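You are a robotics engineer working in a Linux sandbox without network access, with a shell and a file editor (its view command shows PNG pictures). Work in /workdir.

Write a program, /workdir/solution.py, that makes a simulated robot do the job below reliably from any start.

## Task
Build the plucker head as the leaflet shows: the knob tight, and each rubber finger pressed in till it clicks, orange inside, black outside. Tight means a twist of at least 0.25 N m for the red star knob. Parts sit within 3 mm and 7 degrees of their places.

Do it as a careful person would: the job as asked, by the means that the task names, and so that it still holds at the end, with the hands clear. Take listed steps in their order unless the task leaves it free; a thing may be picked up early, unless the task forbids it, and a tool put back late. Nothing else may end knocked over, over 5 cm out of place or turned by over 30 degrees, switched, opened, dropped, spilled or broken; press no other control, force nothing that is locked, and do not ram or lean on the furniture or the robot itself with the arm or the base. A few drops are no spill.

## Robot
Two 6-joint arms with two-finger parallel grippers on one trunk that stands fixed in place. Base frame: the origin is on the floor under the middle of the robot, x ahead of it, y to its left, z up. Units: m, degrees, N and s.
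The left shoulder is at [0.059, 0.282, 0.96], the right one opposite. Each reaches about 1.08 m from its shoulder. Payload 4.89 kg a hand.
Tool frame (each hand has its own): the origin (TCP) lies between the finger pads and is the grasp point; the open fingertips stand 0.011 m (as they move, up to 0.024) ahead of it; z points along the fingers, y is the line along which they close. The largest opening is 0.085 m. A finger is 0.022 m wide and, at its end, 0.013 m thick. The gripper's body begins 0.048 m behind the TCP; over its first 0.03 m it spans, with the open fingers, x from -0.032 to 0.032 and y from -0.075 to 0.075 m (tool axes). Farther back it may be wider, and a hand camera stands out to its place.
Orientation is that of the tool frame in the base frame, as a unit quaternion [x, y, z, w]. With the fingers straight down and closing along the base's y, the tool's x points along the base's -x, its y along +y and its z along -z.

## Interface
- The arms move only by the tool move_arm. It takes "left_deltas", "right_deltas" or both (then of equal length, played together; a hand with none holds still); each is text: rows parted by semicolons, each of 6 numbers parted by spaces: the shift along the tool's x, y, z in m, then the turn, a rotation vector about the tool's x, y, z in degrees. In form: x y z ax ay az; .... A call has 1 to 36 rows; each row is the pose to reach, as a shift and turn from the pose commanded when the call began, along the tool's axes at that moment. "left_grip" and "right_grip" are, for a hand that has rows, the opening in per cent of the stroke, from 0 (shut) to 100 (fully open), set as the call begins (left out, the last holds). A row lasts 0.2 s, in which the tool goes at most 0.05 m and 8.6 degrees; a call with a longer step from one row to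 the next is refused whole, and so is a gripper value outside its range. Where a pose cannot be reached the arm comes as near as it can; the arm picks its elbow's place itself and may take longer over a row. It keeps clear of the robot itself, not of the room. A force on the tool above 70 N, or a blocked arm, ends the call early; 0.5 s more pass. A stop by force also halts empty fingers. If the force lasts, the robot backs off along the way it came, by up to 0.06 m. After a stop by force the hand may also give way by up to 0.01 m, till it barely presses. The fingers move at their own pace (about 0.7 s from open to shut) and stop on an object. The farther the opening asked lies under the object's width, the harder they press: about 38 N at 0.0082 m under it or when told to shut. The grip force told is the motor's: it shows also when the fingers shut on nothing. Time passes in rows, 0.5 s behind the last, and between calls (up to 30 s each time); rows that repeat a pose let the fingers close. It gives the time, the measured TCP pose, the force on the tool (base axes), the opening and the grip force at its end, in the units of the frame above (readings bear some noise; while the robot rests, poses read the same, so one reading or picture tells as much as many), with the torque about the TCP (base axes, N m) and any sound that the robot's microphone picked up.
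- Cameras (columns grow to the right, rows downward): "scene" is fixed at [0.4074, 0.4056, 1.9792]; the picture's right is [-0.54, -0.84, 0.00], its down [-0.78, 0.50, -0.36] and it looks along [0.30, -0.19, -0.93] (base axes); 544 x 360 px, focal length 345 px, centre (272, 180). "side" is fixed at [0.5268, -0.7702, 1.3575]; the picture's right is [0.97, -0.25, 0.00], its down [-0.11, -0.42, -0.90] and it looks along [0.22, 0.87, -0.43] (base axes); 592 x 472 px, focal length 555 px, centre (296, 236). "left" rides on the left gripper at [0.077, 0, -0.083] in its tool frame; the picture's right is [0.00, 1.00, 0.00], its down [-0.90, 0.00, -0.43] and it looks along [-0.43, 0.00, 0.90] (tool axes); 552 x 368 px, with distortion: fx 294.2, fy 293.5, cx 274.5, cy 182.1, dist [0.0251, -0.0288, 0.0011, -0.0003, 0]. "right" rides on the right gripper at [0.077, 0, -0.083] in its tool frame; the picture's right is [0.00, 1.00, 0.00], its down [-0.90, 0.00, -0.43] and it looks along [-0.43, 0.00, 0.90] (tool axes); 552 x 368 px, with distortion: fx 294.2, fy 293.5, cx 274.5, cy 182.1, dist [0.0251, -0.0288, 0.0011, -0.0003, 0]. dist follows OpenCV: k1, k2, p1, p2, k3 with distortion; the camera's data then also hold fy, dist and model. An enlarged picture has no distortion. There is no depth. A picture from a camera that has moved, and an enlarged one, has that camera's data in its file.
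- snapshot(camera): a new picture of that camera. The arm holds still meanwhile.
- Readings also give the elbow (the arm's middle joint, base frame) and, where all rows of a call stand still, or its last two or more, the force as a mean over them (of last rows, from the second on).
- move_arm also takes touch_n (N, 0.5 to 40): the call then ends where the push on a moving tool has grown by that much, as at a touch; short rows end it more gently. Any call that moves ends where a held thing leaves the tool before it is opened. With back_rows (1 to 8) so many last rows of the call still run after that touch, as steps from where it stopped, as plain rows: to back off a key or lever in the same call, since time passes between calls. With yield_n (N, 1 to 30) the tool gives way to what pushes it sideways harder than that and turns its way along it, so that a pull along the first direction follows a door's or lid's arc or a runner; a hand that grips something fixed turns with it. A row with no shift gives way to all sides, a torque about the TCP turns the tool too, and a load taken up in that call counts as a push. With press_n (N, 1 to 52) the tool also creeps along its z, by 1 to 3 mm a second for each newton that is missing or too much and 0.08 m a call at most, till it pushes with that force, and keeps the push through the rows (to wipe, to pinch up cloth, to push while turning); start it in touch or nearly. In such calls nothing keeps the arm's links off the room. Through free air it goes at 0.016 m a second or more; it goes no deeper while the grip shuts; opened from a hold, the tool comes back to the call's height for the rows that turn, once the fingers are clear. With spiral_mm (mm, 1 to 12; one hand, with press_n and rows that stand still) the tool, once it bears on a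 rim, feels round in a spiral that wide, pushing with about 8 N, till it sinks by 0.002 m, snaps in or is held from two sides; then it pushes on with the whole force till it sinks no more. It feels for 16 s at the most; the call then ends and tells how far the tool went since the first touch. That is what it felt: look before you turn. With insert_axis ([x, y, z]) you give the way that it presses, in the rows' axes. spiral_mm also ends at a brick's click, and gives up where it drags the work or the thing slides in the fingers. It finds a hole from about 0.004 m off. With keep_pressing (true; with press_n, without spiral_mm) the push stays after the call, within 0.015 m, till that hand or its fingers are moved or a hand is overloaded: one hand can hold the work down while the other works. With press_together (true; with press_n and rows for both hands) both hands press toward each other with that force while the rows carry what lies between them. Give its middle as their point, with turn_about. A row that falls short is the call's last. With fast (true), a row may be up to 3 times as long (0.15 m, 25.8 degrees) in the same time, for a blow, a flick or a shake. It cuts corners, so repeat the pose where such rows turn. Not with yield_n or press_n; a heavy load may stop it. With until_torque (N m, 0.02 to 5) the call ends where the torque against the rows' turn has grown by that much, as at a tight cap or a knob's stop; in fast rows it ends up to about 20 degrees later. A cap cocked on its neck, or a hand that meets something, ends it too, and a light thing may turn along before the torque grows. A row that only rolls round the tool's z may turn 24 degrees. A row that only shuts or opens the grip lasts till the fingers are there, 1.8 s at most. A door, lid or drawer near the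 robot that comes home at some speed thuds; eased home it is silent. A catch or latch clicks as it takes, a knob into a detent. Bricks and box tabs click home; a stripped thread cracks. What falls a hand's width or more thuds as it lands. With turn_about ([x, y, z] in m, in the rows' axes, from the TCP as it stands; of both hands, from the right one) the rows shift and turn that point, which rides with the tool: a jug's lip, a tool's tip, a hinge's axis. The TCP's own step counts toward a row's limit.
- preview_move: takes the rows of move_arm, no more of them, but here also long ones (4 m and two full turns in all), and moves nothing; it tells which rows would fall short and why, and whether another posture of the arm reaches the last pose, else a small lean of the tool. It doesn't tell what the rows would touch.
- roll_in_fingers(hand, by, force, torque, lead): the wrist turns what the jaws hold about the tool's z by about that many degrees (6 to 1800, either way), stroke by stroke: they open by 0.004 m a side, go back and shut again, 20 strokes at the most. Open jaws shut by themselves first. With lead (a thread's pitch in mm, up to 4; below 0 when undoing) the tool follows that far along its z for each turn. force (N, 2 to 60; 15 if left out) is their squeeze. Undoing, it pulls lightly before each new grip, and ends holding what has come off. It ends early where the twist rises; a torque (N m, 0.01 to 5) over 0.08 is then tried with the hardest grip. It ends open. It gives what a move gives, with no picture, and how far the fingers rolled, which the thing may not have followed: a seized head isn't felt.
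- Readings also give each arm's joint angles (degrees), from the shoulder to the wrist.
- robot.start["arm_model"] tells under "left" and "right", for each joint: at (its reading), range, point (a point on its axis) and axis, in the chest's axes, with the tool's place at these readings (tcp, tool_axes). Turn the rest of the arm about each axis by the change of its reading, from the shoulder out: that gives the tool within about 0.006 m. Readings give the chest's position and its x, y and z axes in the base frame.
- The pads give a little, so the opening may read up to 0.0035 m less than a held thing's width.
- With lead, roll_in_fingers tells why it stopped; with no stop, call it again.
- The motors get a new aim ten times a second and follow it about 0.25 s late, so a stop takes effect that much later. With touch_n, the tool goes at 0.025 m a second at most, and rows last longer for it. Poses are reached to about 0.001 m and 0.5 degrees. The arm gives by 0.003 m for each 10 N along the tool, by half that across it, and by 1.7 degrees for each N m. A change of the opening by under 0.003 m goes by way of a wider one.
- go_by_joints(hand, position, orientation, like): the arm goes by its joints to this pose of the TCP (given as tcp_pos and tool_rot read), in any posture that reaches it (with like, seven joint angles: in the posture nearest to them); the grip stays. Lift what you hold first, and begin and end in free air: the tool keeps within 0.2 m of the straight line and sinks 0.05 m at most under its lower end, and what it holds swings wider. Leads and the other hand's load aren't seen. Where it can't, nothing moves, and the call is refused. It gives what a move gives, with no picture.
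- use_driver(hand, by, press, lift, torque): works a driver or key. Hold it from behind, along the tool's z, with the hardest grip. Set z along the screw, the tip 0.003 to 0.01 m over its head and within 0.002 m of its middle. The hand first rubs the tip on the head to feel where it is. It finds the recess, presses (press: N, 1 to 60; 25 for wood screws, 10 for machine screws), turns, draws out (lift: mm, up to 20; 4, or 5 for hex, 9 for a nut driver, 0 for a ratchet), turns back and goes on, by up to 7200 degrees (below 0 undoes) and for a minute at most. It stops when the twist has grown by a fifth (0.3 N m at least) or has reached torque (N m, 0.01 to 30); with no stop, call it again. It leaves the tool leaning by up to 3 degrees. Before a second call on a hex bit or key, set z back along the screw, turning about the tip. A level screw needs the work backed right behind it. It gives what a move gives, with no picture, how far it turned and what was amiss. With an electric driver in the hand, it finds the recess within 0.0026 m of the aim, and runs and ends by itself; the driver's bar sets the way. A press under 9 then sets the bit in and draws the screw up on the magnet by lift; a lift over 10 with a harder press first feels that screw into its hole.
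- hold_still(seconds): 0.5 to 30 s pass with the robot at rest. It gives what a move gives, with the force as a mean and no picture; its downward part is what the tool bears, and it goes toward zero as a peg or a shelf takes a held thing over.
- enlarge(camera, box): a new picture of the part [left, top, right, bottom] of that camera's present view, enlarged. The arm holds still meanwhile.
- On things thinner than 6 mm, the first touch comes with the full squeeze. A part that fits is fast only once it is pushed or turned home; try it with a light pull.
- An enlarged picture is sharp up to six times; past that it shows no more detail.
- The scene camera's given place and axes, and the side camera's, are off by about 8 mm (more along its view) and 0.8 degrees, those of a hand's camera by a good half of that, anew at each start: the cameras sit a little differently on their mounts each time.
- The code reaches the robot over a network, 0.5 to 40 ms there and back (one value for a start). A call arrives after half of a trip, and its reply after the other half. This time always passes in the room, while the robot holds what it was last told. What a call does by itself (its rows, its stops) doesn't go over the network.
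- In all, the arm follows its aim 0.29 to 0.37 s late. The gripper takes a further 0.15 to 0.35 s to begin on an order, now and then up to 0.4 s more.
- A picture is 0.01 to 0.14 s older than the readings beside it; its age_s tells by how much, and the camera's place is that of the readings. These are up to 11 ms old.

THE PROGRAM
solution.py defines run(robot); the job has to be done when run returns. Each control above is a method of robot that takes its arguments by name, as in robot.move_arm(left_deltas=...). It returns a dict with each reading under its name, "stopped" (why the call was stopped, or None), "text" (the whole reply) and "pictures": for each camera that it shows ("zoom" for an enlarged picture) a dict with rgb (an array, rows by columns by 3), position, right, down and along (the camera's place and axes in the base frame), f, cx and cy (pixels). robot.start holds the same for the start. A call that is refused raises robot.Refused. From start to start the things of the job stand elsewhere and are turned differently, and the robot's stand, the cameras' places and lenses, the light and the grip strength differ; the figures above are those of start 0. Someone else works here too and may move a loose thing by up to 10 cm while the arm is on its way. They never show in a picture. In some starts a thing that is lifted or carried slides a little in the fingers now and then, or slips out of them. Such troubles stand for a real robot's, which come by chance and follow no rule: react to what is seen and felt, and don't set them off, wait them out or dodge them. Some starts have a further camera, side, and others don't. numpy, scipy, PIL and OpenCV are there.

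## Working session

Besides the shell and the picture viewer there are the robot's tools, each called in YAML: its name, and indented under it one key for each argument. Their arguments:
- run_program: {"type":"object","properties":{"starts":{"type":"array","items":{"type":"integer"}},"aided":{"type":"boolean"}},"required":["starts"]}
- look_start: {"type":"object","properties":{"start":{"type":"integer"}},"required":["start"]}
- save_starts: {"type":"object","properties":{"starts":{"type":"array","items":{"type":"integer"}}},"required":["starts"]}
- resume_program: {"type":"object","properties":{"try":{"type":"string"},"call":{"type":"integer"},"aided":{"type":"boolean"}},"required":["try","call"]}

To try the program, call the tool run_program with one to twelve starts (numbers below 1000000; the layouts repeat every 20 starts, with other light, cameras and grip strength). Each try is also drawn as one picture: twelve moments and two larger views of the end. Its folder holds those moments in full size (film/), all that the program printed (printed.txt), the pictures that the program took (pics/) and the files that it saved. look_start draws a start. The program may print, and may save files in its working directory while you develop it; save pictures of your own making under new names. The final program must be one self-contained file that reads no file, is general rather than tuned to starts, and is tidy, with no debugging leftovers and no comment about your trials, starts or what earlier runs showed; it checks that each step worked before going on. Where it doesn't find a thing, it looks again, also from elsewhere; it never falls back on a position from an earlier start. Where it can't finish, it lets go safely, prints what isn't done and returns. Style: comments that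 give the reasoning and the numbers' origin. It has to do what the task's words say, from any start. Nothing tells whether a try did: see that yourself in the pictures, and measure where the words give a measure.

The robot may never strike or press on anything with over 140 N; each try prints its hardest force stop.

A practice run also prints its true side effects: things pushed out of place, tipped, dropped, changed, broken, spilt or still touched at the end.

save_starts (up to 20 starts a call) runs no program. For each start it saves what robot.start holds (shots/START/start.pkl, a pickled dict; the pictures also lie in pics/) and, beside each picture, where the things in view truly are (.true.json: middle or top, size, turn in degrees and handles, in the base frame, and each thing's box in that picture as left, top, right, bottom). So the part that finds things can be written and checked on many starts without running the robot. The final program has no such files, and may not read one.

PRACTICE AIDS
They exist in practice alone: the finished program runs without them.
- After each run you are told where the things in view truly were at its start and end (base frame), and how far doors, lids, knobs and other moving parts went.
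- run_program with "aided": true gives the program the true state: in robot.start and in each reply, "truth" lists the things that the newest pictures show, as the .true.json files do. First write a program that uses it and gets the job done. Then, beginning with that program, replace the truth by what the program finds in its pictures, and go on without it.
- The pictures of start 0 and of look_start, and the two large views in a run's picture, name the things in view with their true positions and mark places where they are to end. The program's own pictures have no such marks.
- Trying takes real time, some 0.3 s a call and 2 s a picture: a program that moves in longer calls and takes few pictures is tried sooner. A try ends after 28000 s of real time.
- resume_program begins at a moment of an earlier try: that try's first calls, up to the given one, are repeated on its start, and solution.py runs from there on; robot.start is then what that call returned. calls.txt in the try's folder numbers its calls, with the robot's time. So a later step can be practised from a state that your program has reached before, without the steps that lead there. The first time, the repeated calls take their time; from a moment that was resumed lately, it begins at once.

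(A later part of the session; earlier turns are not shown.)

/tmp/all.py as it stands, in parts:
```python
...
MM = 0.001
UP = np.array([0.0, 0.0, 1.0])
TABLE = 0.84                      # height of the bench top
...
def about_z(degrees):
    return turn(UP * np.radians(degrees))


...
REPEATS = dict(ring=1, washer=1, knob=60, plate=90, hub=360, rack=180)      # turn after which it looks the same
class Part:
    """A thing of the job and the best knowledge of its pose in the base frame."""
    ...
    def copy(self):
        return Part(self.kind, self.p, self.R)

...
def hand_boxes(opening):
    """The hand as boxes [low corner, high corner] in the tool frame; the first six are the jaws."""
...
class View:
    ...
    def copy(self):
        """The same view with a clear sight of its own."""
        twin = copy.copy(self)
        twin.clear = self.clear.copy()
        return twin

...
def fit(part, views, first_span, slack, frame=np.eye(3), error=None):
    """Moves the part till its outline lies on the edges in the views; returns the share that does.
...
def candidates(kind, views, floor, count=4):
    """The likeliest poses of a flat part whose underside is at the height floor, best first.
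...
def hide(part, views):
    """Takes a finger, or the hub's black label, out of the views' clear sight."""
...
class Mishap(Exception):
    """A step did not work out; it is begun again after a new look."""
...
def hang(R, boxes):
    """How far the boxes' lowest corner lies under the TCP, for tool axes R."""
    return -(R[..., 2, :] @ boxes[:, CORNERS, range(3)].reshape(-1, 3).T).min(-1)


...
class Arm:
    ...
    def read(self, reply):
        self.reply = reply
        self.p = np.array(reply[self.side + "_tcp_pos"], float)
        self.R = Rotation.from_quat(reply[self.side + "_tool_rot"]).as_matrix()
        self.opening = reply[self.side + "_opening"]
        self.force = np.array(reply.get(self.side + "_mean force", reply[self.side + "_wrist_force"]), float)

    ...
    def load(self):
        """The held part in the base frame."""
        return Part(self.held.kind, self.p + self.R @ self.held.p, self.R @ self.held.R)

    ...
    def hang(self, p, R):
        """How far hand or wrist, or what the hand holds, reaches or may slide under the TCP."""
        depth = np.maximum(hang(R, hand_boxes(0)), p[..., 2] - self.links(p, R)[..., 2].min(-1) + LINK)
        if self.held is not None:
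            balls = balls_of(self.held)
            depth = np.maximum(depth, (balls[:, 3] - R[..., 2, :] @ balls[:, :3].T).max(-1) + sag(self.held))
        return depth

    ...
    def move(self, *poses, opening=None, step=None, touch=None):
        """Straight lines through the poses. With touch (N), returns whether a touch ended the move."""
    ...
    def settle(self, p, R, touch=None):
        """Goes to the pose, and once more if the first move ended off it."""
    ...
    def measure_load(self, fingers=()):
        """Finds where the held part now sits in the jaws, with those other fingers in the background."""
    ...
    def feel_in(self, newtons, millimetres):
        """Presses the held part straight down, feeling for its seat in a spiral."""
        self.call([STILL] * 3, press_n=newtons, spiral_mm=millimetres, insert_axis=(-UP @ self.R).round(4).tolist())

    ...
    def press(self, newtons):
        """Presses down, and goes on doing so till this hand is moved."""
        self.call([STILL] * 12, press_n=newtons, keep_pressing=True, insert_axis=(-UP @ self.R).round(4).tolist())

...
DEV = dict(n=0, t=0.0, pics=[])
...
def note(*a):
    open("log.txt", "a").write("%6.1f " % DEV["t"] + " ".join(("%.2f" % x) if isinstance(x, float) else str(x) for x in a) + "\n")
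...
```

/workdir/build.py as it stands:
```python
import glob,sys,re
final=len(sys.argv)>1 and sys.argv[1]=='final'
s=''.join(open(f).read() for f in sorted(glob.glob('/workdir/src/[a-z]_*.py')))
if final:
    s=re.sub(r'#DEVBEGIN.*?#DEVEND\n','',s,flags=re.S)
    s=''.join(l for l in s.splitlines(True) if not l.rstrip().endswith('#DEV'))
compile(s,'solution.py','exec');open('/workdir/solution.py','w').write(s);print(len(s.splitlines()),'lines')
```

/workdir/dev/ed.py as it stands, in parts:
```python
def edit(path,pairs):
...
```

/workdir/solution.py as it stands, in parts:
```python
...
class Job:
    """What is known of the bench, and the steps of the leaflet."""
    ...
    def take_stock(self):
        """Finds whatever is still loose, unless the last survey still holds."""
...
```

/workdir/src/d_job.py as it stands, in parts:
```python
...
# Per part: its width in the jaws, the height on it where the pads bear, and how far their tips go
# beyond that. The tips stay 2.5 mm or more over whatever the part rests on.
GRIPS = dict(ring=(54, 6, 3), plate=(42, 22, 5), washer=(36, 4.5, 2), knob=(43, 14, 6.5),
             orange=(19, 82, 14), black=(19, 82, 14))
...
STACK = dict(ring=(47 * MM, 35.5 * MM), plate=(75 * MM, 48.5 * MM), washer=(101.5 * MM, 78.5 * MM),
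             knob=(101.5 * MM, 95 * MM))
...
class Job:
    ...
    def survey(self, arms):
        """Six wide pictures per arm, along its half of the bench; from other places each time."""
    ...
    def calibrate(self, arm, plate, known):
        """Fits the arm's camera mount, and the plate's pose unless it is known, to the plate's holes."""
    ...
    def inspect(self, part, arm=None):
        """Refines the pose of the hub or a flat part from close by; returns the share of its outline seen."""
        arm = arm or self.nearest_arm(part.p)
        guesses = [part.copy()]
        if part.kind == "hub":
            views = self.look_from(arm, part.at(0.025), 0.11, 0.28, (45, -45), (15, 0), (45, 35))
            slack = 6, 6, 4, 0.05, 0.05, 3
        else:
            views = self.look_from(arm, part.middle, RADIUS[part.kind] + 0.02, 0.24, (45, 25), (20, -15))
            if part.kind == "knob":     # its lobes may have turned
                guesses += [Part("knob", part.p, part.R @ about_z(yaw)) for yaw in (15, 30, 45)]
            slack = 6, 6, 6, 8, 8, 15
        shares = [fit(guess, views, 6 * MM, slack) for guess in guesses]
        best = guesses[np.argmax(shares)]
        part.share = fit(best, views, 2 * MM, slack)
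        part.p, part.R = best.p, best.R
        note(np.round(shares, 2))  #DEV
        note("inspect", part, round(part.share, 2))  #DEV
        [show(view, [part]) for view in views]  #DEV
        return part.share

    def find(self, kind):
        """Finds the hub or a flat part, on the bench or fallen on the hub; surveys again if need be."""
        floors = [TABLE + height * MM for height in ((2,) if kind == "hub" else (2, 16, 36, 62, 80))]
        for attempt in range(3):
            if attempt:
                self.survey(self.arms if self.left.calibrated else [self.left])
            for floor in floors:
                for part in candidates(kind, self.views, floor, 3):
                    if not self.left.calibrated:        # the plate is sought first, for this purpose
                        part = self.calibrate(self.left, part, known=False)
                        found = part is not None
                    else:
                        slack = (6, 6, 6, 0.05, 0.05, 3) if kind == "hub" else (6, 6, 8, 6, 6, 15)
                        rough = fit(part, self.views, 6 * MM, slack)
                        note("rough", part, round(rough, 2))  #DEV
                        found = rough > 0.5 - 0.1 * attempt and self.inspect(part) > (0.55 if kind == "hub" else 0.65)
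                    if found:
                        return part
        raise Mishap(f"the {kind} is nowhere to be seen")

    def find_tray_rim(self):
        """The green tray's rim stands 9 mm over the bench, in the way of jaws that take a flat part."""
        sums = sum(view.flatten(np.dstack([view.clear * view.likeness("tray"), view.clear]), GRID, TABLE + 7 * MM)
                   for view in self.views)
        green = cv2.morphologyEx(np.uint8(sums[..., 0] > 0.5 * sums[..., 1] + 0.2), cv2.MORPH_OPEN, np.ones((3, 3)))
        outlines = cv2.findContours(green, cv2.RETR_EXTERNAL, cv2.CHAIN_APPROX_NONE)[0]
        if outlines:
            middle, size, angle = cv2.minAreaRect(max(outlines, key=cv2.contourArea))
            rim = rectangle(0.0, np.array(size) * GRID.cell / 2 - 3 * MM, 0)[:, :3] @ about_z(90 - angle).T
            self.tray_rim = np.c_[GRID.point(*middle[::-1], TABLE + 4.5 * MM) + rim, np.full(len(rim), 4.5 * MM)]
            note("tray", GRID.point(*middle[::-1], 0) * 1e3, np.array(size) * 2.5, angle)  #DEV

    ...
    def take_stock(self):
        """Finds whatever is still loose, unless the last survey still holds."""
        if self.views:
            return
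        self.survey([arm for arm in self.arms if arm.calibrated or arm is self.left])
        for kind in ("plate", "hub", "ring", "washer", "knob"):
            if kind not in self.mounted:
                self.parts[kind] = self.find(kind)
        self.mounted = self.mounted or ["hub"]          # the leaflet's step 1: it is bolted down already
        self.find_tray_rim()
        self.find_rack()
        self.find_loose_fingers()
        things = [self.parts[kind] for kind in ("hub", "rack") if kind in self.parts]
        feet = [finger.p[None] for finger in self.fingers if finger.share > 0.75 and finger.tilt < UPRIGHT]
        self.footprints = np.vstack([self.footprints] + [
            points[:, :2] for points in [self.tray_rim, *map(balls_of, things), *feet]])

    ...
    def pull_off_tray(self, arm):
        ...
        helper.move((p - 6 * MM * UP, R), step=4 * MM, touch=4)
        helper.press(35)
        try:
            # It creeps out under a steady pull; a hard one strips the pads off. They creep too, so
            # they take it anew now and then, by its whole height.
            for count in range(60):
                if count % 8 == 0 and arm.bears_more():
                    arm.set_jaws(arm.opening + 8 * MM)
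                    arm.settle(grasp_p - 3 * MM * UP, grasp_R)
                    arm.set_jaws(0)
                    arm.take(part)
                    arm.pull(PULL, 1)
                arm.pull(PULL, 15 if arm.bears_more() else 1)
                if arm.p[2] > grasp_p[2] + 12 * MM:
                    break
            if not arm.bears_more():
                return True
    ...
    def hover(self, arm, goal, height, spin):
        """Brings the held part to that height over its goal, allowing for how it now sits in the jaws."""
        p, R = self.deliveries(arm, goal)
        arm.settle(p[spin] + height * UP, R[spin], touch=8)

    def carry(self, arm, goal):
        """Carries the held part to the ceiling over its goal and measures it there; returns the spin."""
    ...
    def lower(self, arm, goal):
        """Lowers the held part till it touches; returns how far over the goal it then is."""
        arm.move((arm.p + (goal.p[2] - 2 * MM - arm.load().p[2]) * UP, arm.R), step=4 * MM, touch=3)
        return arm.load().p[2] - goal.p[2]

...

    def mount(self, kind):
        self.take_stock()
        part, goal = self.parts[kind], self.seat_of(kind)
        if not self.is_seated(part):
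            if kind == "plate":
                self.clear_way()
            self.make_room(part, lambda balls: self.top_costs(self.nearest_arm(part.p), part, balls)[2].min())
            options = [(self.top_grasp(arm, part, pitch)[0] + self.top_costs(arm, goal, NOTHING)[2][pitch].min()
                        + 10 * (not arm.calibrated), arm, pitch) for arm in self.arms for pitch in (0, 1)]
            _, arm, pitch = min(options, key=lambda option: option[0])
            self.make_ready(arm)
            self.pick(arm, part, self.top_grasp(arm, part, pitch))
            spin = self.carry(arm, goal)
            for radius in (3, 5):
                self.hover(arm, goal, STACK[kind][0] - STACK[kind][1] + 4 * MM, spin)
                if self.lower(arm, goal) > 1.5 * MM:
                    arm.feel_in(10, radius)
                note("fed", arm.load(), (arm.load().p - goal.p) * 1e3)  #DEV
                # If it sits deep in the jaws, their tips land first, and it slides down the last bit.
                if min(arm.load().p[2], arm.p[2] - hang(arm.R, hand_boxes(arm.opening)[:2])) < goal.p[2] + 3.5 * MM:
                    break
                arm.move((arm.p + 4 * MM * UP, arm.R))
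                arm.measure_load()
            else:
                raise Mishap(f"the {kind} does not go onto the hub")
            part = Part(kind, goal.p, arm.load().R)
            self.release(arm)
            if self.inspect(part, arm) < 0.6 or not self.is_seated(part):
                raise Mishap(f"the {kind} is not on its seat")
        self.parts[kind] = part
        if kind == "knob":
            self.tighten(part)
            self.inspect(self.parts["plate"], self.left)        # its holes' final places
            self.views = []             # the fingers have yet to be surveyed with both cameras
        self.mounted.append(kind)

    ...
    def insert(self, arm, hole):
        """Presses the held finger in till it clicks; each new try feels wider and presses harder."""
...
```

View /workdir/start0/pics/000_side.png

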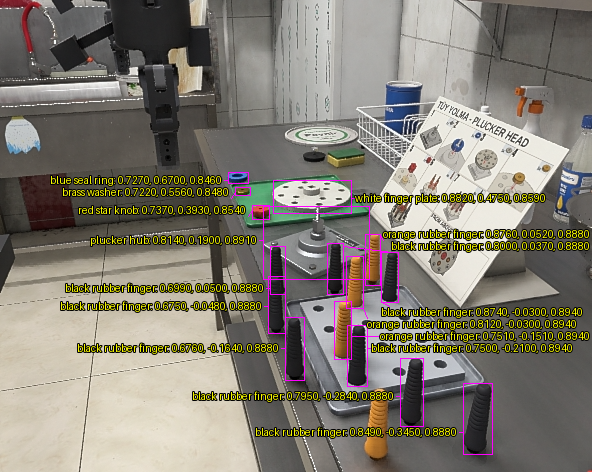

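```bash
cd /workdir; cat > dev/depth.py <<'E'
import glob,re,os,sys
import numpy as np
kind=sys.argv[1]
def tip(o): return 11+(np.sqrt(57.15**2-(o/2-5)**2)-43.1)*13/14
rows=[]
for d in sorted(glob.glob('/workdir/runs/0[1-9]*')):
    if not os.path.exists(d+'/log.txt'): continue
    L=open(d+'/log.txt').read().splitlines()
    for k,l in enumerate(L):
        m=re.search(r'last look \w+ '+kind+r' \[(.*?)\] tilt ([\d.]+)',l)
        if not m: continue
        z=float(m.group(1).split()[2]);tilt=float(m.group(2))
        for j in range(k+1,min(k+9,len(L))):
            if "_grip': 0.0" in L[j]:
                p=re.search(r'p=\[(.*?)\]',L[j]).group(1).split();o=float(re.search(r' o=([\d.]+)',L[j]).group(1))
                out='ok'
                for x in L[j:]:
                    if 'INJECT' in x: out='inj';break
                    if 'MISHAP' in x: out=x[:70];break
                    if ' fed ' in x: out='ok '+x[-24:];break
                if o>20 and tilt<3 and z<847:
                    true=840 if z<842 else 844
                    rows.append((round(float(p[2])-tip(o)-true,1),os.path.basename(d),z,o,out))
                break
for r in sorted(rows): print(*r)
E
python3 dev/depth.py washer
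```

```text
0.8 041_start1 840.3 35.5 ok 14.7 [-0.66 -0.14  0.29]
1.2 042_start111 839.4 35.5 ok 30.4 [-1.08  0.02  0.14]
1.3 019_start53 843.7 35.3 ok 22.3 [ 0.08 -0.94  0.5 ]
1.3 035_start74 843.4 35.8 ok 14.9 [ 0.1   0.69 -0.42]
1.4 042_start100 843.5 34.8 ok -7.0 [-0.01  0.09  0.01]
1.5 016_start43 839.7 34.7 ok 29.6 [-0.25  0.3  -0.12]
1.5 017_start51 840.1 35.5 ok 30.4 [-0.43  0.89  0.05]
1.6 042_start110 839.8 35.1 ok 15.5 [-1.06  0.37 -0.22]
1.7 036_start37 838.9 36.1 ok 37.1 [-1.02  0.21  0.31]
1.7 037_start11 839.9 35.6 ok 31.8 [-2.29  0.03 -0.14]
1.8 015_start41 839.9 35.7 ok 15.5 [ 0.03 -0.45  0.36]
1.8 038_start1 840.2 35.8  137.3 MISHAP the washer part left the left hand
1.8 042_start113 843.8 35.4 ok 22.1 [ 0.16  1.05 -0.26]
1.9 017_start47 839.9 35.9 ok  8.9 [-1.88  0.27  0.15]
1.9 036_start66 840.2 35.8 ok 45.0 [-0.64 -0.11  0.32]
1.9 037_start8 839.7 35.7 ok 22.5 [ 0.54 -0.56 -0.3 ]
2.0 037_start5 839.7 36.0 ok aw 30.3 [0.19 0.71 0.11]
2.0 038_start3 839.6 34.6 ok 29.9 [-1.46 -1.15 -1.14]
2.0 041_start13 844.4 35.4 ok 22.3 [-1.19 -0.22 -1.34]
2.0 042_start117 839.2 35.7 ok 37.4 [-0.87 -0.47 -0.33]
2.1 035_start60 844.3 34.6 ok -7.5 [-0.05 -0.43  0.32]
2.1 037_start16 840.3 35.4 inj
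2.1 038_start14 844.0 35.8 ok 14.6 [-1.12 -0.05 -0.57]
2.1 038_start9 839.9 34.7 ok 14.8 [-0.41  0.72  0.15]
2.1 042_start107 839.9 36.1 ok  7.5 [-1.18  0.13  0.43]
2.2 034_start17 839.8 35.5 ok 37.3 [-1.32 -0.2  -0.04]
2.2 037_start0 844.2 34.8 ok aw -7.5 [0.27 0.38 0.02]
2.2 040_start17 839.5 35.5 ok 37.3 [-1.41  0.82 -0.16]
2.3 017_start50 840.0 35.4 ok w -15.2 [0.56 0.21 0.44]
2.3 041_start7 840.6 35.9 ok 13.9 [-1.88 -0.23  0.43]
2.3 042_start115 839.6 36.2 ok 15.4 [-0.98 -0.3  -0.85]
2.4 019_start59 844.6 36.3  416.2 MISHAP something came up with the washer part
2.5 015_start46 840.1 36.2 ok 44.2 [-1.3   1.28 -2.17]
2.5 019_start44 840.5 34.6 ok -8.2 [-1.27  0.83  0.29]
2.5 041_start10 841.0 36.1 ok 23.0 [-1.04 -0.89  0.47]
2.6 017_start45 839.3 34.9 ok 14.5 [-0.18  0.15  0.15]
2.6 019_start59 844.4 36.1  199.8 MISHAP something came up with the washer part
2.6 035_start17 839.9 35.7 ok 37.9 [-0.16  0.23 -0.03]
2.6 042_start108 839.9 36.0 ok 22.4 [-0.13 -0.01 -0.11]
2.7 019_start77 839.5 35.5 ok 37.4 [ 0.15 -0.14 -0.72]
2.7 037_start3 839.7 34.8 ok 30.4 [ 1.05 -1.05 -2.23]
2.7 038_start18 840.9 35.6 ok 51.9 [-2.92  1.12 -0.2 ]
2.8 015_start48 840.1 35.8 ok 22.5 [-0.03 -0.09 -0.1 ]
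2.8 019_start59 844.6 35.5  252.6 MISHAP something came up with the washer part
2.8 037_start18 840.7 35.6 ok 14.9 [-1.83  0.58 -0.25]
2.8 038_start9 839.8 35.3 inj
2.8 042_start102 844.1 35.8 ok 15.0 [-0.09  0.71  0.  ]
2.8 042_start116 843.9 36.1 ok 82.4 [-1.76  0.54 -0.2 ]
2.9 016_start41 840.1 35.6 ok 15.0 [-0.5  -0.55  0.37]
2.9 019_start59 844.8 35.9  144.9 MISHAP something came up with the washer part
2.9 034_start77 840.0 35.5 ok 37.5 [-0.86 -0.81 -0.07]
2.9 035_start77 839.7 35.3 ok 37.7 [-0.1   0.43 -0.59]
3.0 015_start43 840.1 34.8 ok 29.7 [-0.14 -0.31 -0.38]
3.0 017_start42 843.5 35.9 ok 15.1 [-0.25  0.26 -1.2 ]
3.0 036_start39 844.3 36.0 ok 83.2 [-0.27 -0.57  3.24]
3.0 042_start116 839.8 35.5  136.8 MISHAP the washer part left the left hand
3.1 019_start59 844.7 35.4  301.2 MISHAP something came up with the washer part
3.2 019_start59 844.5 36.0  479.8 MISHAP something came up with the washer part
3.2 038_start9 839.7 36.0 inj
3.2 040_start5 840.1 35.4 ok w -23.0 [0.35 0.69 0.14]
3.2 042_start105 840.1 36.0 ok 30.7 [-0.7   0.98 -0.07]
3.3 035_start72 840.3 35.1 ok w -60.0 [0.02 0.89 0.59]
3.3 038_start12 839.8 35.2 ok 59.5 [-1.18  0.61 -0.17]
3.3 040_start10 840.1 35.6 ok 16.1 [ 0.42 -0.26 -0.44]
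3.4 036_start59 845.0 36.0 ok 82.9 [-1.42 -0.    5.4 ]
3.4 037_start14 844.7 35.6  144.4 MISHAP the washer part left the left hand
3.5 038_start19 845.5 36.3  486.9 MISHAP the washer part left the left hand
3.6 019_start59 844.8 35.4  359.6 MISHAP something came up with the washer part
3.6 034_start59 844.8 36.1 ok 83.2 [-0.12 -0.04 -0.32]
3.6 035_start19 845.0 36.2  357.8 MISHAP something came up with the washer part
3.7 019_start58 840.6 35.9 ok 15.3 [ 0.09  0.14 -0.12]
3.7 038_start9 839.8 35.7 inj
3.8 036_start79 844.6 35.7 ok 82.0 [-0.05 -0.22  4.83]
3.8 038_start18 841.1 35.6 inj
4.0 037_start16 840.6 35.4 ok 15.1 [-1.29  0.1  -0.28]
4.1 017_start57 840.0 35.5 ok 37.4 [-0.7  -0.11 -0.19]
4.1 038_start18 841.3 35.4 inj
4.3 016_start46 840.3 36.0 ok 45.3 [ 0.22 -0.21 -0.19]
4.3 042_start104 840.4 35.0  133.6 MISHAP the washer part left the left hand
4.4 034_start19 845.2 35.9  500.6 MISHAP the washer part left the left hand
4.4 036_start19 845.1 36.1 ok 83.6 [-0.64  0.35  3.55]
4.5 024_start19 845.2 35.8 ok
4.6 040_start1 840.6 35.6 ok 14.3 [ 0.44 -0.35  0.72]
5.1 014_start41 839.6 38.0  148.9 MISHAP the washer part left the left hand
5.1 019_start56 840.5 35.7 ok w -37.2 [0.59 0.62 0.67]
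```

```bash
cd /workdir; cp -r src src_v6; cat > /tmp/e1.py <<'E'
import sys
sys.path.insert(0,'dev')
from ed import edit
edit('src/d_job.py',[
("""# beyond that. The tips stay 2.5 mm or more over whatever the part rests on.
GRIPS = dict(ring=(54, 6, 3), plate=(42, 22, 5), washer=(36, 4.5, 2), knob=(43, 14, 6.5),""",
"""# beyond that. The tips stay over whatever the part rests on; for the thin washer, by 1 mm only.
GRIPS = dict(ring=(54, 6, 3), plate=(42, 22, 5), washer=(36, 4.5, 3.5), knob=(43, 14, 6.5),"""),
("arm.settle(grasp_p - 3 * MM * UP, grasp_R)","arm.settle(grasp_p - 1.5 * MM * UP, grasp_R)"),
("""            slack = 6, 6, 6, 8, 8, 15
        shares =""","""            slack = (6, 6, 2, 0.5, 0.5, 1.5) if part.kind in self.mounted else (6, 6, 6, 8, 8, 15)
        for finger in self.seated:
            hide(finger, views)
        shares ="""),
(("    def find(self, kind):","    def find_tray_rim(self):"),
'''    def spot(self, kind, least=0.5):
        """The hub or a flat part, if the last survey shows that share of its outline and a close look
        bears it out. A part may lie on the bench, on its seat, or fallen on the hub or the plate."""
        floors = [2 * MM] if kind == "hub" else [2 * MM, STACK[kind][1], 16 * MM, 36 * MM, 62 * MM, 80 * MM]
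        slack, clearly = ((6, 6, 6, 0.05, 0.05, 3), 0.55) if kind == "hub" else ((6, 6, 8, 6, 6, 15), 0.65)
        for floor in floors:
            for part in candidates(kind, self.views, TABLE + floor, 3):
                if not self.left.calibrated:        # the plate is sought first, for this purpose
                    part = self.calibrate(self.left, part, known=False)
                    if part:
                        return part
                elif fit(part, self.views, 6 * MM, slack) > least and self.inspect(part) > clearly:
                    return part
        return None

    def find(self, kind):
        """Finds the hub or a flat part; surveys again, from other places, if need be."""
        for attempt, least in enumerate((0.5, 0.4, 0.3)):
            if attempt:
                self.survey(self.arms if self.left.calibrated else [self.left])
            part = self.spot(kind, least)
            if part:
                return part
        raise Mishap(f"the {kind} is nowhere to be seen")

    def follow_head(self):
        """The hub stands loose, and a push can shift it. Measures it anew, by the plate once that
        covers it, and moves along what is known to be on it."""
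        before = self.parts["plate" if "plate" in self.mounted else "hub"].copy()
        now = before.copy()
        if self.inspect(now, self.left) < 0.6:
            now = self.views and self.spot(before.kind)
        if not now:                     # hidden by what is on it
            return
        spin = max((now.R @ about_z(yaw) @ before.R.T for yaw in range(0, 360, REPEATS[now.kind])), key=np.trace)
        note("head moved", (now.p - before.p) * 1e3, np.degrees(Rotation.from_matrix(spin).as_rotvec()))  #DEV
        for part in [self.parts[kind] for kind in self.mounted] + self.seated:
            part.p, part.R = now.p + spin @ (part.p - before.p), spin @ part.R

'''),
("""        for kind in ("plate", "hub", "ring", "washer", "knob"):
            if kind not in self.mounted:
                self.parts[kind] = self.find(kind)
        self.mounted = self.mounted or ["hub"]          # the leaflet's step 1: it is bolted down already
""","""        if self.mounted:
            self.follow_head()
        for kind in ("plate", "hub", "ring", "washer", "knob"):
            if kind not in self.mounted:
                self.parts[kind] = self.find(kind)
        self.mounted = self.mounted or ["hub"]          # the leaflet's step 1: it stands upright already
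"""),
(("            spin = self.carry(arm, goal)\n            for radius in (3, 5):","            part = Part(kind, goal.p, arm.load().R)"),
"            self.feed(arm, goal)\n"),
("""    def mount(self, kind):""",'''    def feed(self, arm, goal):
        """Carries the held part over the hub, and lets it down onto its seat."""
        def height():       # if it sits deep in the jaws, their tips land first, and it slides down the last bit
            return min(arm.load().p[2], arm.p[2] - hang(arm.R, hand_boxes(arm.opening)[:2])) - goal.p[2]

        spin = self.carry(arm, goal)
        for radius in (3, 5):
            self.hover(arm, goal, STACK[goal.kind][0] - STACK[goal.kind][1] + 4 * MM, spin)
            self.lower(arm, goal)
            if height() > 1.5 * MM:     # a plain push first: a spiral that begins on the seat drags the hub
                arm.press(8)
            if height() > 1.5 * MM:
                arm.feel_in(10, radius)
            note("fed", arm.load(), (arm.load().p - goal.p) * 1e3)  #DEV
            if height() < 3.5 * MM:
                return
            arm.move((arm.p + 4 * MM * UP, arm.R))
            arm.measure_load()
        raise Mishap(f"the {goal.kind} does not go onto the hub")

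    def mount(self, kind):'''),
("""            self.inspect(self.parts["plate"], self.left)        # its holes' final places
""","""            self.follow_head()          # the holes' final places
"""),
])
E
cat dev/ed.py; python3 /tmp/e1.py && python3 build.py && diff src_v6/d_job.py src/d_job.py | head -150
```

```text
def edit(path,pairs):
    s=open(path).read()
    for a,b in pairs:
        if isinstance(a,tuple):
            i=s.index(a[0]);j=s.index(a[1],i);s=s[:i]+b+s[j:]
        else:
            assert s.count(a)==1,(s.count(a),a);s=s.replace(a,b)
    open(path,'w').write(s)
1699 lines
5,6c5,6
< # beyond that. The tips stay 2.5 mm or more over whatever the part rests on.
< GRIPS = dict(ring=(54, 6, 3), plate=(42, 22, 5), washer=(36, 4.5, 2), knob=(43, 14, 6.5),
---
> # beyond that. The tips stay over whatever the part rests on; for the thin washer, by 1 mm only.
> GRIPS = dict(ring=(54, 6, 3), plate=(42, 22, 5), washer=(36, 4.5, 3.5), knob=(43, 14, 6.5),
151c151,153
<             slack = 6, 6, 6, 8, 8, 15
---
>             slack = (6, 6, 2, 0.5, 0.5, 1.5) if part.kind in self.mounted else (6, 6, 6, 8, 8, 15)
>         for finger in self.seated:
>             hide(finger, views)
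160a163,177
>     def spot(self, kind, least=0.5):
>         """The hub or a flat part, if the last survey shows that share of its outline and a close look
>         bears it out. A part may lie on the bench, on its seat, or fallen on the hub or the plate."""
>         floors = [2 * MM] if kind == "hub" else [2 * MM, STACK[kind][1], 16 * MM, 36 * MM, 62 * MM, 80 * MM]
>         slack, clearly = ((6, 6, 6, 0.05, 0.05, 3), 0.55) if kind == "hub" else ((6, 6, 8, 6, 6, 15), 0.65)
>         for floor in floors:
>             for part in candidates(kind, self.views, TABLE + floor, 3):
>                 if not self.left.calibrated:        # the plate is sought first, for this purpose
>                     part = self.calibrate(self.left, part, known=False)
>                     if part:
>                         return part
>                 elif fit(part, self.views, 6 * MM, slack) > least and self.inspect(part) > clearly:
>                     return part
>         return None
> 
162,164c179,180
<         """Finds the hub or a flat part, on the bench or fallen on the hub; surveys again if need be."""
<         floors = [TABLE + height * MM for height in ((2,) if kind == "hub" else (2, 16, 36, 62, 80))]
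<         for attempt in range(3):
---
>         """Finds the hub or a flat part; surveys again, from other places, if need be."""
>         for attempt, least in enumerate((0.5, 0.4, 0.3)):
167,178c183,185
<             for floor in floors:
<                 for part in candidates(kind, self.views, floor, 3):
<                     if not self.left.calibrated:        # the plate is sought first, for this purpose
<                         part = self.calibrate(self.left, part, known=False)
<                         found = part is not None
<                     else:
<                         slack = (6, 6, 6, 0.05, 0.05, 3) if kind == "hub" else (6, 6, 8, 6, 6, 15)
<                         rough = fit(part, self.views, 6 * MM, slack)
<                         note("rough", part, round(rough, 2))  #DEV
<                         found = rough > 0.5 - 0.1 * attempt and self.inspect(part) > (0.55 if kind == "hub" else 0.65)
<                     if found:
<                         return part
---
>             part = self.spot(kind, least)
>             if part:
>                 return part
180a188,201
>     def follow_head(self):
>         """The hub stands loose, and a push can shift it. Measures it anew, by the plate once that
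>         covers it, and moves along what is known to be on it."""
>         before = self.parts["plate" if "plate" in self.mounted else "hub"].copy()
>         now = before.copy()
>         if self.inspect(now, self.left) < 0.6:
>             now = self.views and self.spot(before.kind)
>         if not now:                     # hidden by what is on it
>             return
>         spin = max((now.R @ about_z(yaw) @ before.R.T for yaw in range(0, 360, REPEATS[now.kind])), key=np.trace)
>         note("head moved", (now.p - before.p) * 1e3, np.degrees(Rotation.from_matrix(spin).as_rotvec()))  #DEV
>         for part in [self.parts[kind] for kind in self.mounted] + self.seated:
>             part.p, part.R = now.p + spin @ (part.p - before.p), spin @ part.R
> 
228a250,251
>         if self.mounted:
>             self.follow_head()
232c255
<         self.mounted = self.mounted or ["hub"]          # the leaflet's step 1: it is bolted down already
---
>         self.mounted = self.mounted or ["hub"]          # the leaflet's step 1: it stands upright already
411c434
<                     arm.settle(grasp_p - 3 * MM * UP, grasp_R)
---
>                     arm.settle(grasp_p - 1.5 * MM * UP, grasp_R)
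539a563,582
>     def feed(self, arm, goal):
>         """Carries the held part over the hub, and lets it down onto its seat."""
>         def height():       # if it sits deep in the jaws, their tips land first, and it slides down the last bit
>             return min(arm.load().p[2], arm.p[2] - hang(arm.R, hand_boxes(arm.opening)[:2])) - goal.p[2]
> 
>         spin = self.carry(arm, goal)
>         for radius in (3, 5):
>             self.hover(arm, goal, STACK[goal.kind][0] - STACK[goal.kind][1] + 4 * MM, spin)
>             self.lower(arm, goal)
>             if height() > 1.5 * MM:     # a plain push first: a spiral that begins on the seat drags the hub
>                 arm.press(8)
>             if height() > 1.5 * MM:
>                 arm.feel_in(10, radius)
>             note("fed", arm.load(), (arm.load().p - goal.p) * 1e3)  #DEV
>             if height() < 3.5 * MM:
>                 return
>             arm.move((arm.p + 4 * MM * UP, arm.R))
>             arm.measure_load()
>         raise Mishap(f"the {goal.kind} does not go onto the hub")
> 
552,564c595
<             spin = self.carry(arm, goal)
<             for radius in (3, 5):
<                 self.hover(arm, goal, STACK[kind][0] - STACK[kind][1] + 4 * MM, spin)
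<                 if self.lower(arm, goal) > 1.5 * MM:
<                     arm.feel_in(10, radius)
<                 note("fed", arm.load(), (arm.load().p - goal.p) * 1e3)  #DEV
<                 # If it sits deep in the jaws, their tips land first, and it slides down the last bit.
<                 if min(arm.load().p[2], arm.p[2] - hang(arm.R, hand_boxes(arm.opening)[:2])) < goal.p[2] + 3.5 * MM:
<                     break
<                 arm.move((arm.p + 4 * MM * UP, arm.R))
<                 arm.measure_load()
<             else:
<                 raise Mishap(f"the {kind} does not go onto the hub")
---
>             self.feed(arm, goal)
572c603
<             self.inspect(self.parts["plate"], self.left)        # its holes' final places
---
>             self.follow_head()          # the holes' final places
```

```bash
cd /workdir; cat > /tmp/e2.py <<'E'
import sys
sys.path.insert(0,'dev')
from ed import edit
edit('src/d_job.py',[
("            now = self.views and self.spot(before.kind)\n        if not now:                     # hidden by what is on it",
 "            now = self.spot(before.kind)\n        if now is None:                 # it is hidden by what is on it"),
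("""            self.follow_head()          # the holes' final places
""","""            self.inspect(self.parts["plate"], self.left)        # its holes' final places
"""),
])
E
python3 /tmp/e2.py && python3 build.py; rm -rf runs/042_*/pics runs/042_*/film
cat exp/faults.py
```

```text
1699 lines

# ---- practice only: deliberate drops, to exercise the recovery ----
import random as _random
F = dict(rng=None, left=4, count=0)
def _drop(arm, where):
    note("INJECT", where, arm.side, arm.load())
    print("INJECT", where, arm.held.kind)
    F["left"] -= 1
    arm.robot.move_arm(**{arm.side + "_deltas": "0 0 0 0 0 0", arm.side + "_grip": min(100, 100 * (arm.opening + 0.006) / STROKE)})
    arm.call([STILL], 0)
    arm.call([STILL], 0)
_rise, _carry = Arm.rise, Job.carry
def rise(self, ceiling):
    if self.held is not None and self.taken_at is not None and self.p[2] < ceiling + self.hang(self.p, self.R) - 0.05 and F["left"] > 0 and F["rng"].random() < P_RISE:
        top = ceiling + self.hang(self.p, self.R)
        self.move((np.r_[self.p[:2], self.p[2] + (top - self.p[2]) * F["rng"].uniform(0.3, 1)], self.R))
        _drop(self, "rise")
    _rise(self, ceiling)
def carry(self, arm, goal):
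    if F["left"] > 0 and F["rng"].random() < P_CARRY:
        cost = self.delivery_costs(arm, goal); p, R = self.deliveries(arm, goal); k = cost.argmin()
        path = between((arm.p, arm.R), (p[k] + self.headroom(goal) * UP, R[k]), 0.01, 3)
        arm.travel(*path[int(F["rng"].uniform(0.3, 1) * (len(path) - 1))], self.ceiling)
        _drop(arm, "carry")
    return _carry(self, arm, goal)
Arm.rise, Job.carry = rise, carry
P_RISE, P_CARRY = 0.14, 0.14
_run = run
def run(robot):
    F["rng"] = _random.Random(int(robot.start["pictures"]["left"]["rgb"].astype(int).sum()))
    _run(robot)
```

```bash
cd /workdir; cat > exp/shift.py <<'E'

# ---- practice only: a wrong belief about the hub's place, as if it had been shifted ----
PLAN = {838: ("knob", (4, -2), 0), 819: ("ring", (40, 30), 0), 784: (6, (5, -4), 2), 795: ("washer", (-20, 35), 10), 757: (11, (-6, 3), 0)}
S = dict(done=False)
def _shift(self, when):
    if not self.mounted or S["done"]:
        return
    x = self.parts["hub"].p[0] * 1e3
    for key, (at, d, yaw) in PLAN.items():
        if abs(x - key) < 3 and at == when:
            S["done"] = True
            c = self.parts["hub"].p.copy()
            for part in [self.parts[k] for k in self.mounted] + self.seated:
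                part.p, part.R = c + about_z(yaw) @ (part.p - c) + np.r_[d, 0] * MM, about_z(yaw) @ part.R
            print("INJECT shift", when, d, yaw); note("INJECT shift")
_mount, _fit = Job.mount, Job.fit_finger
def mount(self, kind):
    self.take_stock(); _shift(self, kind); _mount(self, kind)
def fit_finger(self, colour):
    _shift(self, len(self.seated)); _fit(self, colour)
Job.mount, Job.fit_finger = mount, fit_finger
E
cat exp/shift.py >> solution.py
```

```text
(no output)
```

run_program:
  starts: [11,13,15,8,4,19]
  aided: true

```text
start 11: the program ran to its end; ended at 1009 s after 490 calls; force stops 0; side effects: none; picture: runs/043_start11/film.png
truly, at the start (base frame, m): plucker hub middle [0.838, 0.138, 0.891], turned 82.0 degrees; blue seal ring middle [0.737, 0.51, 0.85], turned -90.0 degrees; white finger plate middle [0.882, 0.425, 0.859], turned -70.0 degrees; brass washer middle [0.897, 0.622, 0.844], turned 30.0 degrees; red star knob middle [0.682, 0.351, 0.853], turned -166.0 degrees; black rubber finger middle [0.689, 0.024, 0.888], turned 178.0 degrees; black rubber finger middle [0.68, -0.169, 0.888], turned -122.0 degrees; black rubber finger middle [0.679, -0.277, 0.888], turned 15.0 degrees; black rubber finger middle [0.96, -0.279, 0.855], turned 102.0 degrees; black rubber finger middle [0.888, -0.337, 0.888], turned -98.0 degrees; black rubber finger middle [0.689, -0.353, 0.888], turned 96.0 degrees; black rubber finger middle [0.874, -0.14, 0.894], turned -90.0 degrees; black rubber finger middle [0.915, 0.004, 0.854], turned -22.0 degrees; orange rubber finger middle [0.825, -0.395, 0.888], turned 109.0 degrees; orange rubber finger middle [0.835, -0.014, 0.888], turned -80.0 degrees; orange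 rubber finger middle [0.678, -0.082, 0.888], turned 107.0 degrees
truly, at the end (base frame, m): plucker hub middle [0.838, 0.138, 0.891], turned 82.0 degrees; blue seal ring middle [0.838, 0.138, 0.882], turned -135.0 degrees; white finger plate middle [0.839, 0.138, 0.903], turned -98.0 degrees; brass washer middle [0.838, 0.138, 0.923], turned 1.0 degrees; red star knob middle [0.838, 0.138, 0.938], turned 141.0 degrees; black rubber finger middle [0.858, 0.063, 0.939], turned 171.0 degrees; black rubber finger middle [0.878, 0.204, 0.939], turned -66.0 degrees; black rubber finger middle [0.905, 0.099, 0.939], turned -8.0 degrees; black rubber finger middle [0.819, 0.212, 0.939], turned 94.0 degrees; black rubber finger middle [0.8, 0.071, 0.939], turned -75.0 degrees; black rubber finger middle [0.764, 0.118, 0.939], turned 133.0 degrees; black rubber finger middle [0.913, 0.157, 0.939], turned -15.0 degrees; black rubber finger middle [0.772, 0.177, 0.939], turned -30.0 degrees; orange rubber finger middle [0.793, 0.144, 0.939], turned 147.0 degrees; orange rubber finger middle [0.884, 0.131, 0.939], turned -65.0 degrees; orange rubber finger middle [0.845, 0.183, 0.939], turned 129.0 degrees
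INJECT shift knob (4, -2) 0
the knob is not on its seat
The plucker head is built.

start 13: the program ran to its end; ended at 560 s after 401 calls; force stops 0; side effects: none; picture: runs/043_start13/film.png
truly, at the start (base frame, m): plucker hub middle [0.819, 0.093, 0.891], turned 81.0 degrees; blue seal ring middle [0.725, 0.489, 0.85], turned -92.0 degrees; white finger plate middle [0.867, 0.399, 0.859], turned -72.0 degrees; brass washer middle [0.719, 0.404, 0.848], turned -92.0 degrees; red star knob middle [0.676, 0.199, 0.85], turned 82.0 degrees; black rubber finger middle [0.672, -0.265, 0.888], turned 3.0 degrees; black rubber finger middle [0.679, -0.206, 0.888], turned 120.0 degrees; black rubber finger middle [0.945, -0.129, 0.882], turned 41.0 degrees; black rubber finger middle [0.765, -0.389, 0.888], turned 129.0 degrees; black rubber finger middle [0.726, -0.062, 0.888], turned 20.0 degrees; black rubber finger middle [0.674, -0.039, 0.888], turned 166.0 degrees; black rubber finger middle [0.812, -0.034, 0.888], turned 160.0 degrees; black rubber finger middle [0.874, -0.25, 0.894], turned -90.0 degrees; orange rubber finger middle [0.689, 0.089, 0.888], turned -68.0 degrees; orange rubber finger middle [0.703, -0.389, 0.888], turned 172.0 degrees; orange rubber finger middle [0.675, -0.137, 0.888], turned 66.0 degrees
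truly, at the end (base frame, m): plucker hub middle [0.819, 0.093, 0.891], turned 81.0 degrees; blue seal ring middle [0.861, 0.125, 0.873], turned -126.0 degrees; white finger plate middle [0.867, 0.399, 0.859], turned -72.0 degrees; brass washer middle [0.719, 0.404, 0.848], turned -92.0 degrees; red star knob middle [0.676, 0.199, 0.85], turned 82.0 degrees; black rubber finger middle [0.672, -0.265, 0.888], turned 3.0 degrees; black rubber finger middle [0.679, -0.206, 0.888], turned 120.0 degrees; black rubber finger middle [0.945, -0.129, 0.882], turned 41.0 degrees; black rubber finger middle [0.765, -0.389, 0.888], turned 129.0 degrees; black rubber finger middle [0.726, -0.062, 0.888], turned 20.0 degrees; black rubber finger middle [0.674, -0.039, 0.888], turned 166.0 degrees; black rubber finger middle [0.812, -0.034, 0.888], turned 160.0 degrees; black rubber finger middle [0.874, -0.25, 0.894], turned -90.0 degrees; orange rubber finger middle [0.689, 0.089, 0.888], turned -68.0 degrees; orange rubber finger middle [0.703, -0.389, 0.888], turned 172.0 degrees; orange rubber finger middle [0.675, -0.137, 0.888], turned 66.0 degrees
INJECT shift ring (40, 30) 0
the ring is not on its seat
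the ring part is out of reach
the ring part is out of reach
the ring part is out of reach
the ring part is out of reach
the ring is nowhere to be seen
the ring part is out of reach
the ring is nowhere to be seen
Giving up after 8 tries. Not done: ring, plate, washer, knob, 4 orange finger(s), 8 black finger(s)

start 15: the program ran to its end; ended at 1147 s after 548 calls; force stops 0; side effects: none; picture: runs/043_start15/film.png
truly, at the start (base frame, m): plucker hub middle [0.784, 0.104, 0.891], turned -118.0 degrees; blue seal ring middle [0.737, 0.46, 0.85], turned -90.0 degrees; white finger plate middle [0.882, 0.375, 0.859], turned -70.0 degrees; brass washer middle [0.677, 0.385, 0.844], turned -30.0 degrees; red star knob middle [0.737, 0.293, 0.854], turned -90.0 degrees; black rubber finger middle [0.75, -0.13, 0.894], turned -90.0 degrees; black rubber finger middle [0.678, -0.093, 0.888], turned 83.0 degrees; black rubber finger middle [0.692, -0.194, 0.888], turned -144.0 degrees; black rubber finger middle [0.759, -0.061, 0.888], turned -75.0 degrees; black rubber finger middle [0.897, -0.423, 0.851], turned 156.0 degrees; black rubber finger middle [0.874, -0.13, 0.894], turned -90.0 degrees; black rubber finger middle [0.827, -0.426, 0.851], turned -4.0 degrees; black rubber finger middle [0.75, -0.389, 0.888], turned 109.0 degrees; orange rubber finger middle [0.693, -0.343, 0.888], turned 2.0 degrees; orange rubber finger middle [0.895, -0.049, 0.888], turned -146.0 degrees; orange rubber finger middle [0.674, -0.253, 0.888], turned 67.0 degrees
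truly, at the end (base frame, m): plucker hub middle [0.784, 0.104, 0.891], turned -118.0 degrees; blue seal ring middle [0.785, 0.104, 0.882], turned -60.0 degrees; white finger plate middle [0.785, 0.104, 0.903], turned -118.0 degrees; brass washer middle [0.785, 0.104, 0.923], turned -45.0 degrees; red star knob middle [0.784, 0.104, 0.938], turned -134.0 degrees; black rubber finger middle [0.862, 0.097, 0.939], turned -34.0 degrees; black rubber finger middle [0.777, 0.028, 0.939], turned 68.0 degrees; black rubber finger middle [0.834, 0.045, 0.939], turned -175.0 degrees; black rubber finger middle [0.844, 0.153, 0.939], turned -52.0 degrees; black rubber finger middle [0.792, 0.181, 0.939], turned -48.0 degrees; black rubber finger middle [0.708, 0.112, 0.939], turned -67.0 degrees; black rubber finger middle [0.736, 0.164, 0.939], turned 109.0 degrees; black rubber finger middle [0.725, 0.055, 0.939], turned 139.0 degrees; orange rubber finger middle [0.744, 0.126, 0.939], turned 47.0 degrees; orange rubber finger middle [0.825, 0.083, 0.939], turned -130.0 degrees; orange rubber finger middle [0.763, 0.064, 0.939], turned 90.0 degrees
INJECT shift 6 (5, -4) 2
the black finger does not click in
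The plucker head is built.

start 8: the program ran to its end; ended at 1056 s after 517 calls; force stops 0; side effects: none; picture: runs/043_start8/film.png
truly, at the start (base frame, m): plucker hub middle [0.795, 0.002, 0.891], turned 0.0 degrees; blue seal ring middle [0.687, 0.41, 0.85], turned -90.0 degrees; white finger plate middle [0.832, 0.325, 0.859], turned -70.0 degrees; brass washer middle [0.626, 0.292, 0.844], turned 61.0 degrees; red star knob middle [0.661, 0.129, 0.85], turned 170.0 degrees; black rubber finger middle [0.744, -0.115, 0.888], turned -173.0 degrees; black rubber finger middle [0.68, -0.116, 0.888], turned -132.0 degrees; black rubber finger middle [0.639, -0.254, 0.888], turned -57.0 degrees; black rubber finger middle [0.762, -0.24, 0.894], turned -90.0 degrees; black rubber finger middle [0.847, -0.425, 0.888], turned 146.0 degrees; black rubber finger middle [0.824, -0.18, 0.894], turned -90.0 degrees; black rubber finger middle [0.701, -0.18, 0.894], turned 41.0 degrees; black rubber finger middle [0.791, -0.418, 0.888], turned 114.0 degrees; orange rubber finger middle [0.641, 0.027, 0.888], turned -101.0 degrees; orange rubber finger middle [0.856, -0.112, 0.888], turned 0.0 degrees; orange rubber finger middle [0.788, -0.478, 0.888], turned -154.0 degrees
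truly, at the end (base frame, m): plucker hub middle [0.795, 0.002, 0.891], turned 0.0 degrees; blue seal ring middle [0.795, 0.002, 0.882], turned -158.0 degrees; white finger plate middle [0.795, 0.001, 0.903], turned -93.0 degrees; brass washer middle [0.794, 0.002, 0.923], turned 86.0 degrees; red star knob middle [0.795, 0.002, 0.938], turned 121.0 degrees; black rubber finger middle [0.821, -0.071, 0.939], turned 142.0 degrees; black rubber finger middle [0.769, 0.074, 0.939], turned -109.0 degrees; black rubber finger middle [0.865, -0.031, 0.939], turned -64.0 degrees; black rubber finger middle [0.762, -0.068, 0.939], turned -90.0 degrees; black rubber finger middle [0.867, 0.028, 0.939], turned -154.0 degrees; black rubber finger middle [0.828, 0.071, 0.939], turned -67.0 degrees; black rubber finger middle [0.725, 0.034, 0.939], turned 10.0 degrees; black rubber finger middle [0.723, -0.025, 0.939], turned 152.0 degrees; orange rubber finger middle [0.797, 0.047, 0.939], turned -94.0 degrees; orange rubber finger middle [0.841, -0.001, 0.939], turned 38.0 degrees; orange rubber finger middle [0.793, -0.045, 0.939], turned -94.0 degrees
INJECT shift washer (-20, 35) 10
the washer is not on its seat
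the orange finger slides in the jaws
The plucker head is built.

start 4: the program ran to its end; ended at 1088 s after 523 calls; force stops 0; side effects: none; picture: runs/043_start4/film.png
truly, at the start (base frame, m): plucker hub middle [0.757, 0.173, 0.891], turned 97.0 degrees; blue seal ring middle [0.687, 0.56, 0.85], turned -90.0 degrees; white finger plate middle [0.832, 0.475, 0.859], turned -70.0 degrees; brass washer middle [0.629, 0.399, 0.844], turned 13.0 degrees; red star knob middle [0.668, 0.482, 0.855], turned 5.0 degrees; black rubber finger middle [0.7, -0.03, 0.894], turned -90.0 degrees; black rubber finger middle [0.748, -0.288, 0.888], turned -42.0 degrees; black rubber finger middle [0.824, 0.051, 0.888], turned 103.0 degrees; black rubber finger middle [0.905, -0.065, 0.87], turned -87.0 degrees; black rubber finger middle [0.655, -0.296, 0.888], turned 43.0 degrees; black rubber finger middle [0.629, -0.104, 0.888], turned -93.0 degrees; black rubber finger middle [0.762, -0.03, 0.894], turned -124.0 degrees; black rubber finger middle [0.629, -0.156, 0.888], turned -174.0 degrees; orange rubber finger middle [0.633, 0.061, 0.888], turned 42.0 degrees; orange rubber finger middle [0.701, -0.21, 0.894], turned -125.0 degrees; orange rubber finger middle [0.827, -0.329, 0.888], turned 3.0 degrees
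truly, at the end (base frame, m): plucker hub middle [0.757, 0.173, 0.891], turned 97.0 degrees; blue seal ring middle [0.757, 0.172, 0.882], turned -135.0 degrees; white finger plate middle [0.757, 0.172, 0.903], turned -83.0 degrees; brass washer middle [0.757, 0.173, 0.923], turned 6.0 degrees; red star knob middle [0.757, 0.173, 0.938], turned -107.0 degrees; black rubber finger middle [0.72, 0.239, 0.939], turned -65.0 degrees; black rubber finger middle [0.69, 0.134, 0.939], turned -12.0 degrees; black rubber finger middle [0.683, 0.193, 0.939], turned 66.0 degrees; black rubber finger middle [0.825, 0.21, 0.939], turned -19.0 degrees; black rubber finger middle [0.737, 0.098, 0.939], turned 73.0 degrees; black rubber finger middle [0.778, 0.246, 0.939], turned -48.0 degrees; black rubber finger middle [0.795, 0.105, 0.939], turned -108.0 degrees; black rubber finger middle [0.832, 0.151, 0.939], turned -159.0 degrees; orange rubber finger middle [0.752, 0.218, 0.939], turned 57.0 degrees; orange rubber finger middle [0.763, 0.126, 0.939], turned -95.0 degrees; orange rubber finger middle [0.712, 0.166, 0.939], turned 33.0 degrees
INJECT shift 11 (-6, 3) 0
the black finger does not click in
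The plucker head is built.

start 19: the program ran to its end; ended at 1473 s after 720 calls; force stops 1, the hardest at 70 N; side effects: plucker washer on the floor; picture: runs/043_start19/film.png
truly, at the start (base frame, m): plucker hub middle [0.747, 0.02, 0.891], turned -90.0 degrees; blue seal ring middle [0.704, 0.521, 0.846], turned -148.0 degrees; white finger plate middle [0.832, 0.325, 0.859], turned -70.0 degrees; brass washer middle [0.648, 0.341, 0.849], turned -150.0 degrees; red star knob middle [0.63, 0.193, 0.853], turned 70.0 degrees; black rubber finger middle [0.751, -0.118, 0.888], turned 155.0 degrees; black rubber finger middle [0.624, -0.231, 0.888], turned 53.0 degrees; black rubber finger middle [0.625, -0.334, 0.888], turned -1.0 degrees; black rubber finger middle [0.67, -0.09, 0.888], turned 101.0 degrees; black rubber finger middle [0.825, -0.36, 0.894], turned 139.0 degrees; black rubber finger middle [0.816, -0.092, 0.888], turned 99.0 degrees; black rubber finger middle [0.857, 0.013, 0.888], turned 93.0 degrees; black rubber finger middle [0.824, -0.3, 0.894], turned -90.0 degrees; orange rubber finger middle [0.642, -0.158, 0.888], turned -80.0 degrees; orange rubber finger middle [0.634, -0.035, 0.888], turned 104.0 degrees; orange rubber finger middle [0.845, -0.476, 0.888], turned -43.0 degrees
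truly, at the end (base frame, m): plucker hub middle [0.747, 0.02, 0.891], turned -90.0 degrees; blue seal ring middle [0.748, 0.02, 0.882], turned 168.0 degrees; white finger plate middle [0.747, 0.02, 0.904], turned -91.0 degrees; brass washer middle [0.879, 0.679, 0.004], turned -66.0 degrees; red star knob middle [0.63, 0.195, 0.85], turned 75.0 degrees; black rubber finger middle [0.751, -0.118, 0.888], turned 155.0 degrees; black rubber finger middle [0.624, -0.231, 0.888], turned 53.0 degrees; black rubber finger middle [0.625, -0.334, 0.888], turned -1.0 degrees; black rubber finger middle [0.67, -0.09, 0.888], turned 101.0 degrees; black rubber finger middle [0.825, -0.36, 0.894], turned 139.0 degrees; black rubber finger middle [0.816, -0.092, 0.888], turned 99.0 degrees; black rubber finger middle [0.747, 0.159, 0.889], turned 100.0 degrees; black rubber finger middle [0.824, -0.3, 0.894], turned -90.0 degrees; orange rubber finger middle [0.642, -0.158, 0.888], turned -80.0 degrees; orange rubber finger middle [0.634, -0.035, 0.888], turned 104.0 degrees; orange rubber finger middle [0.845, -0.476, 0.888], turned -43.0 degrees
the washer part left the left hand
the washer part left the left hand
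the washer is not on its seat
the washer is nowhere to be seen
the washer is nowhere to be seen
the washer is nowhere to be seen
the washer is nowhere to be seen
the washer is nowhere to be seen
Giving up after 8 tries. Not done: washer, knob, 4 orange finger(s), 8 black finger(s)
```

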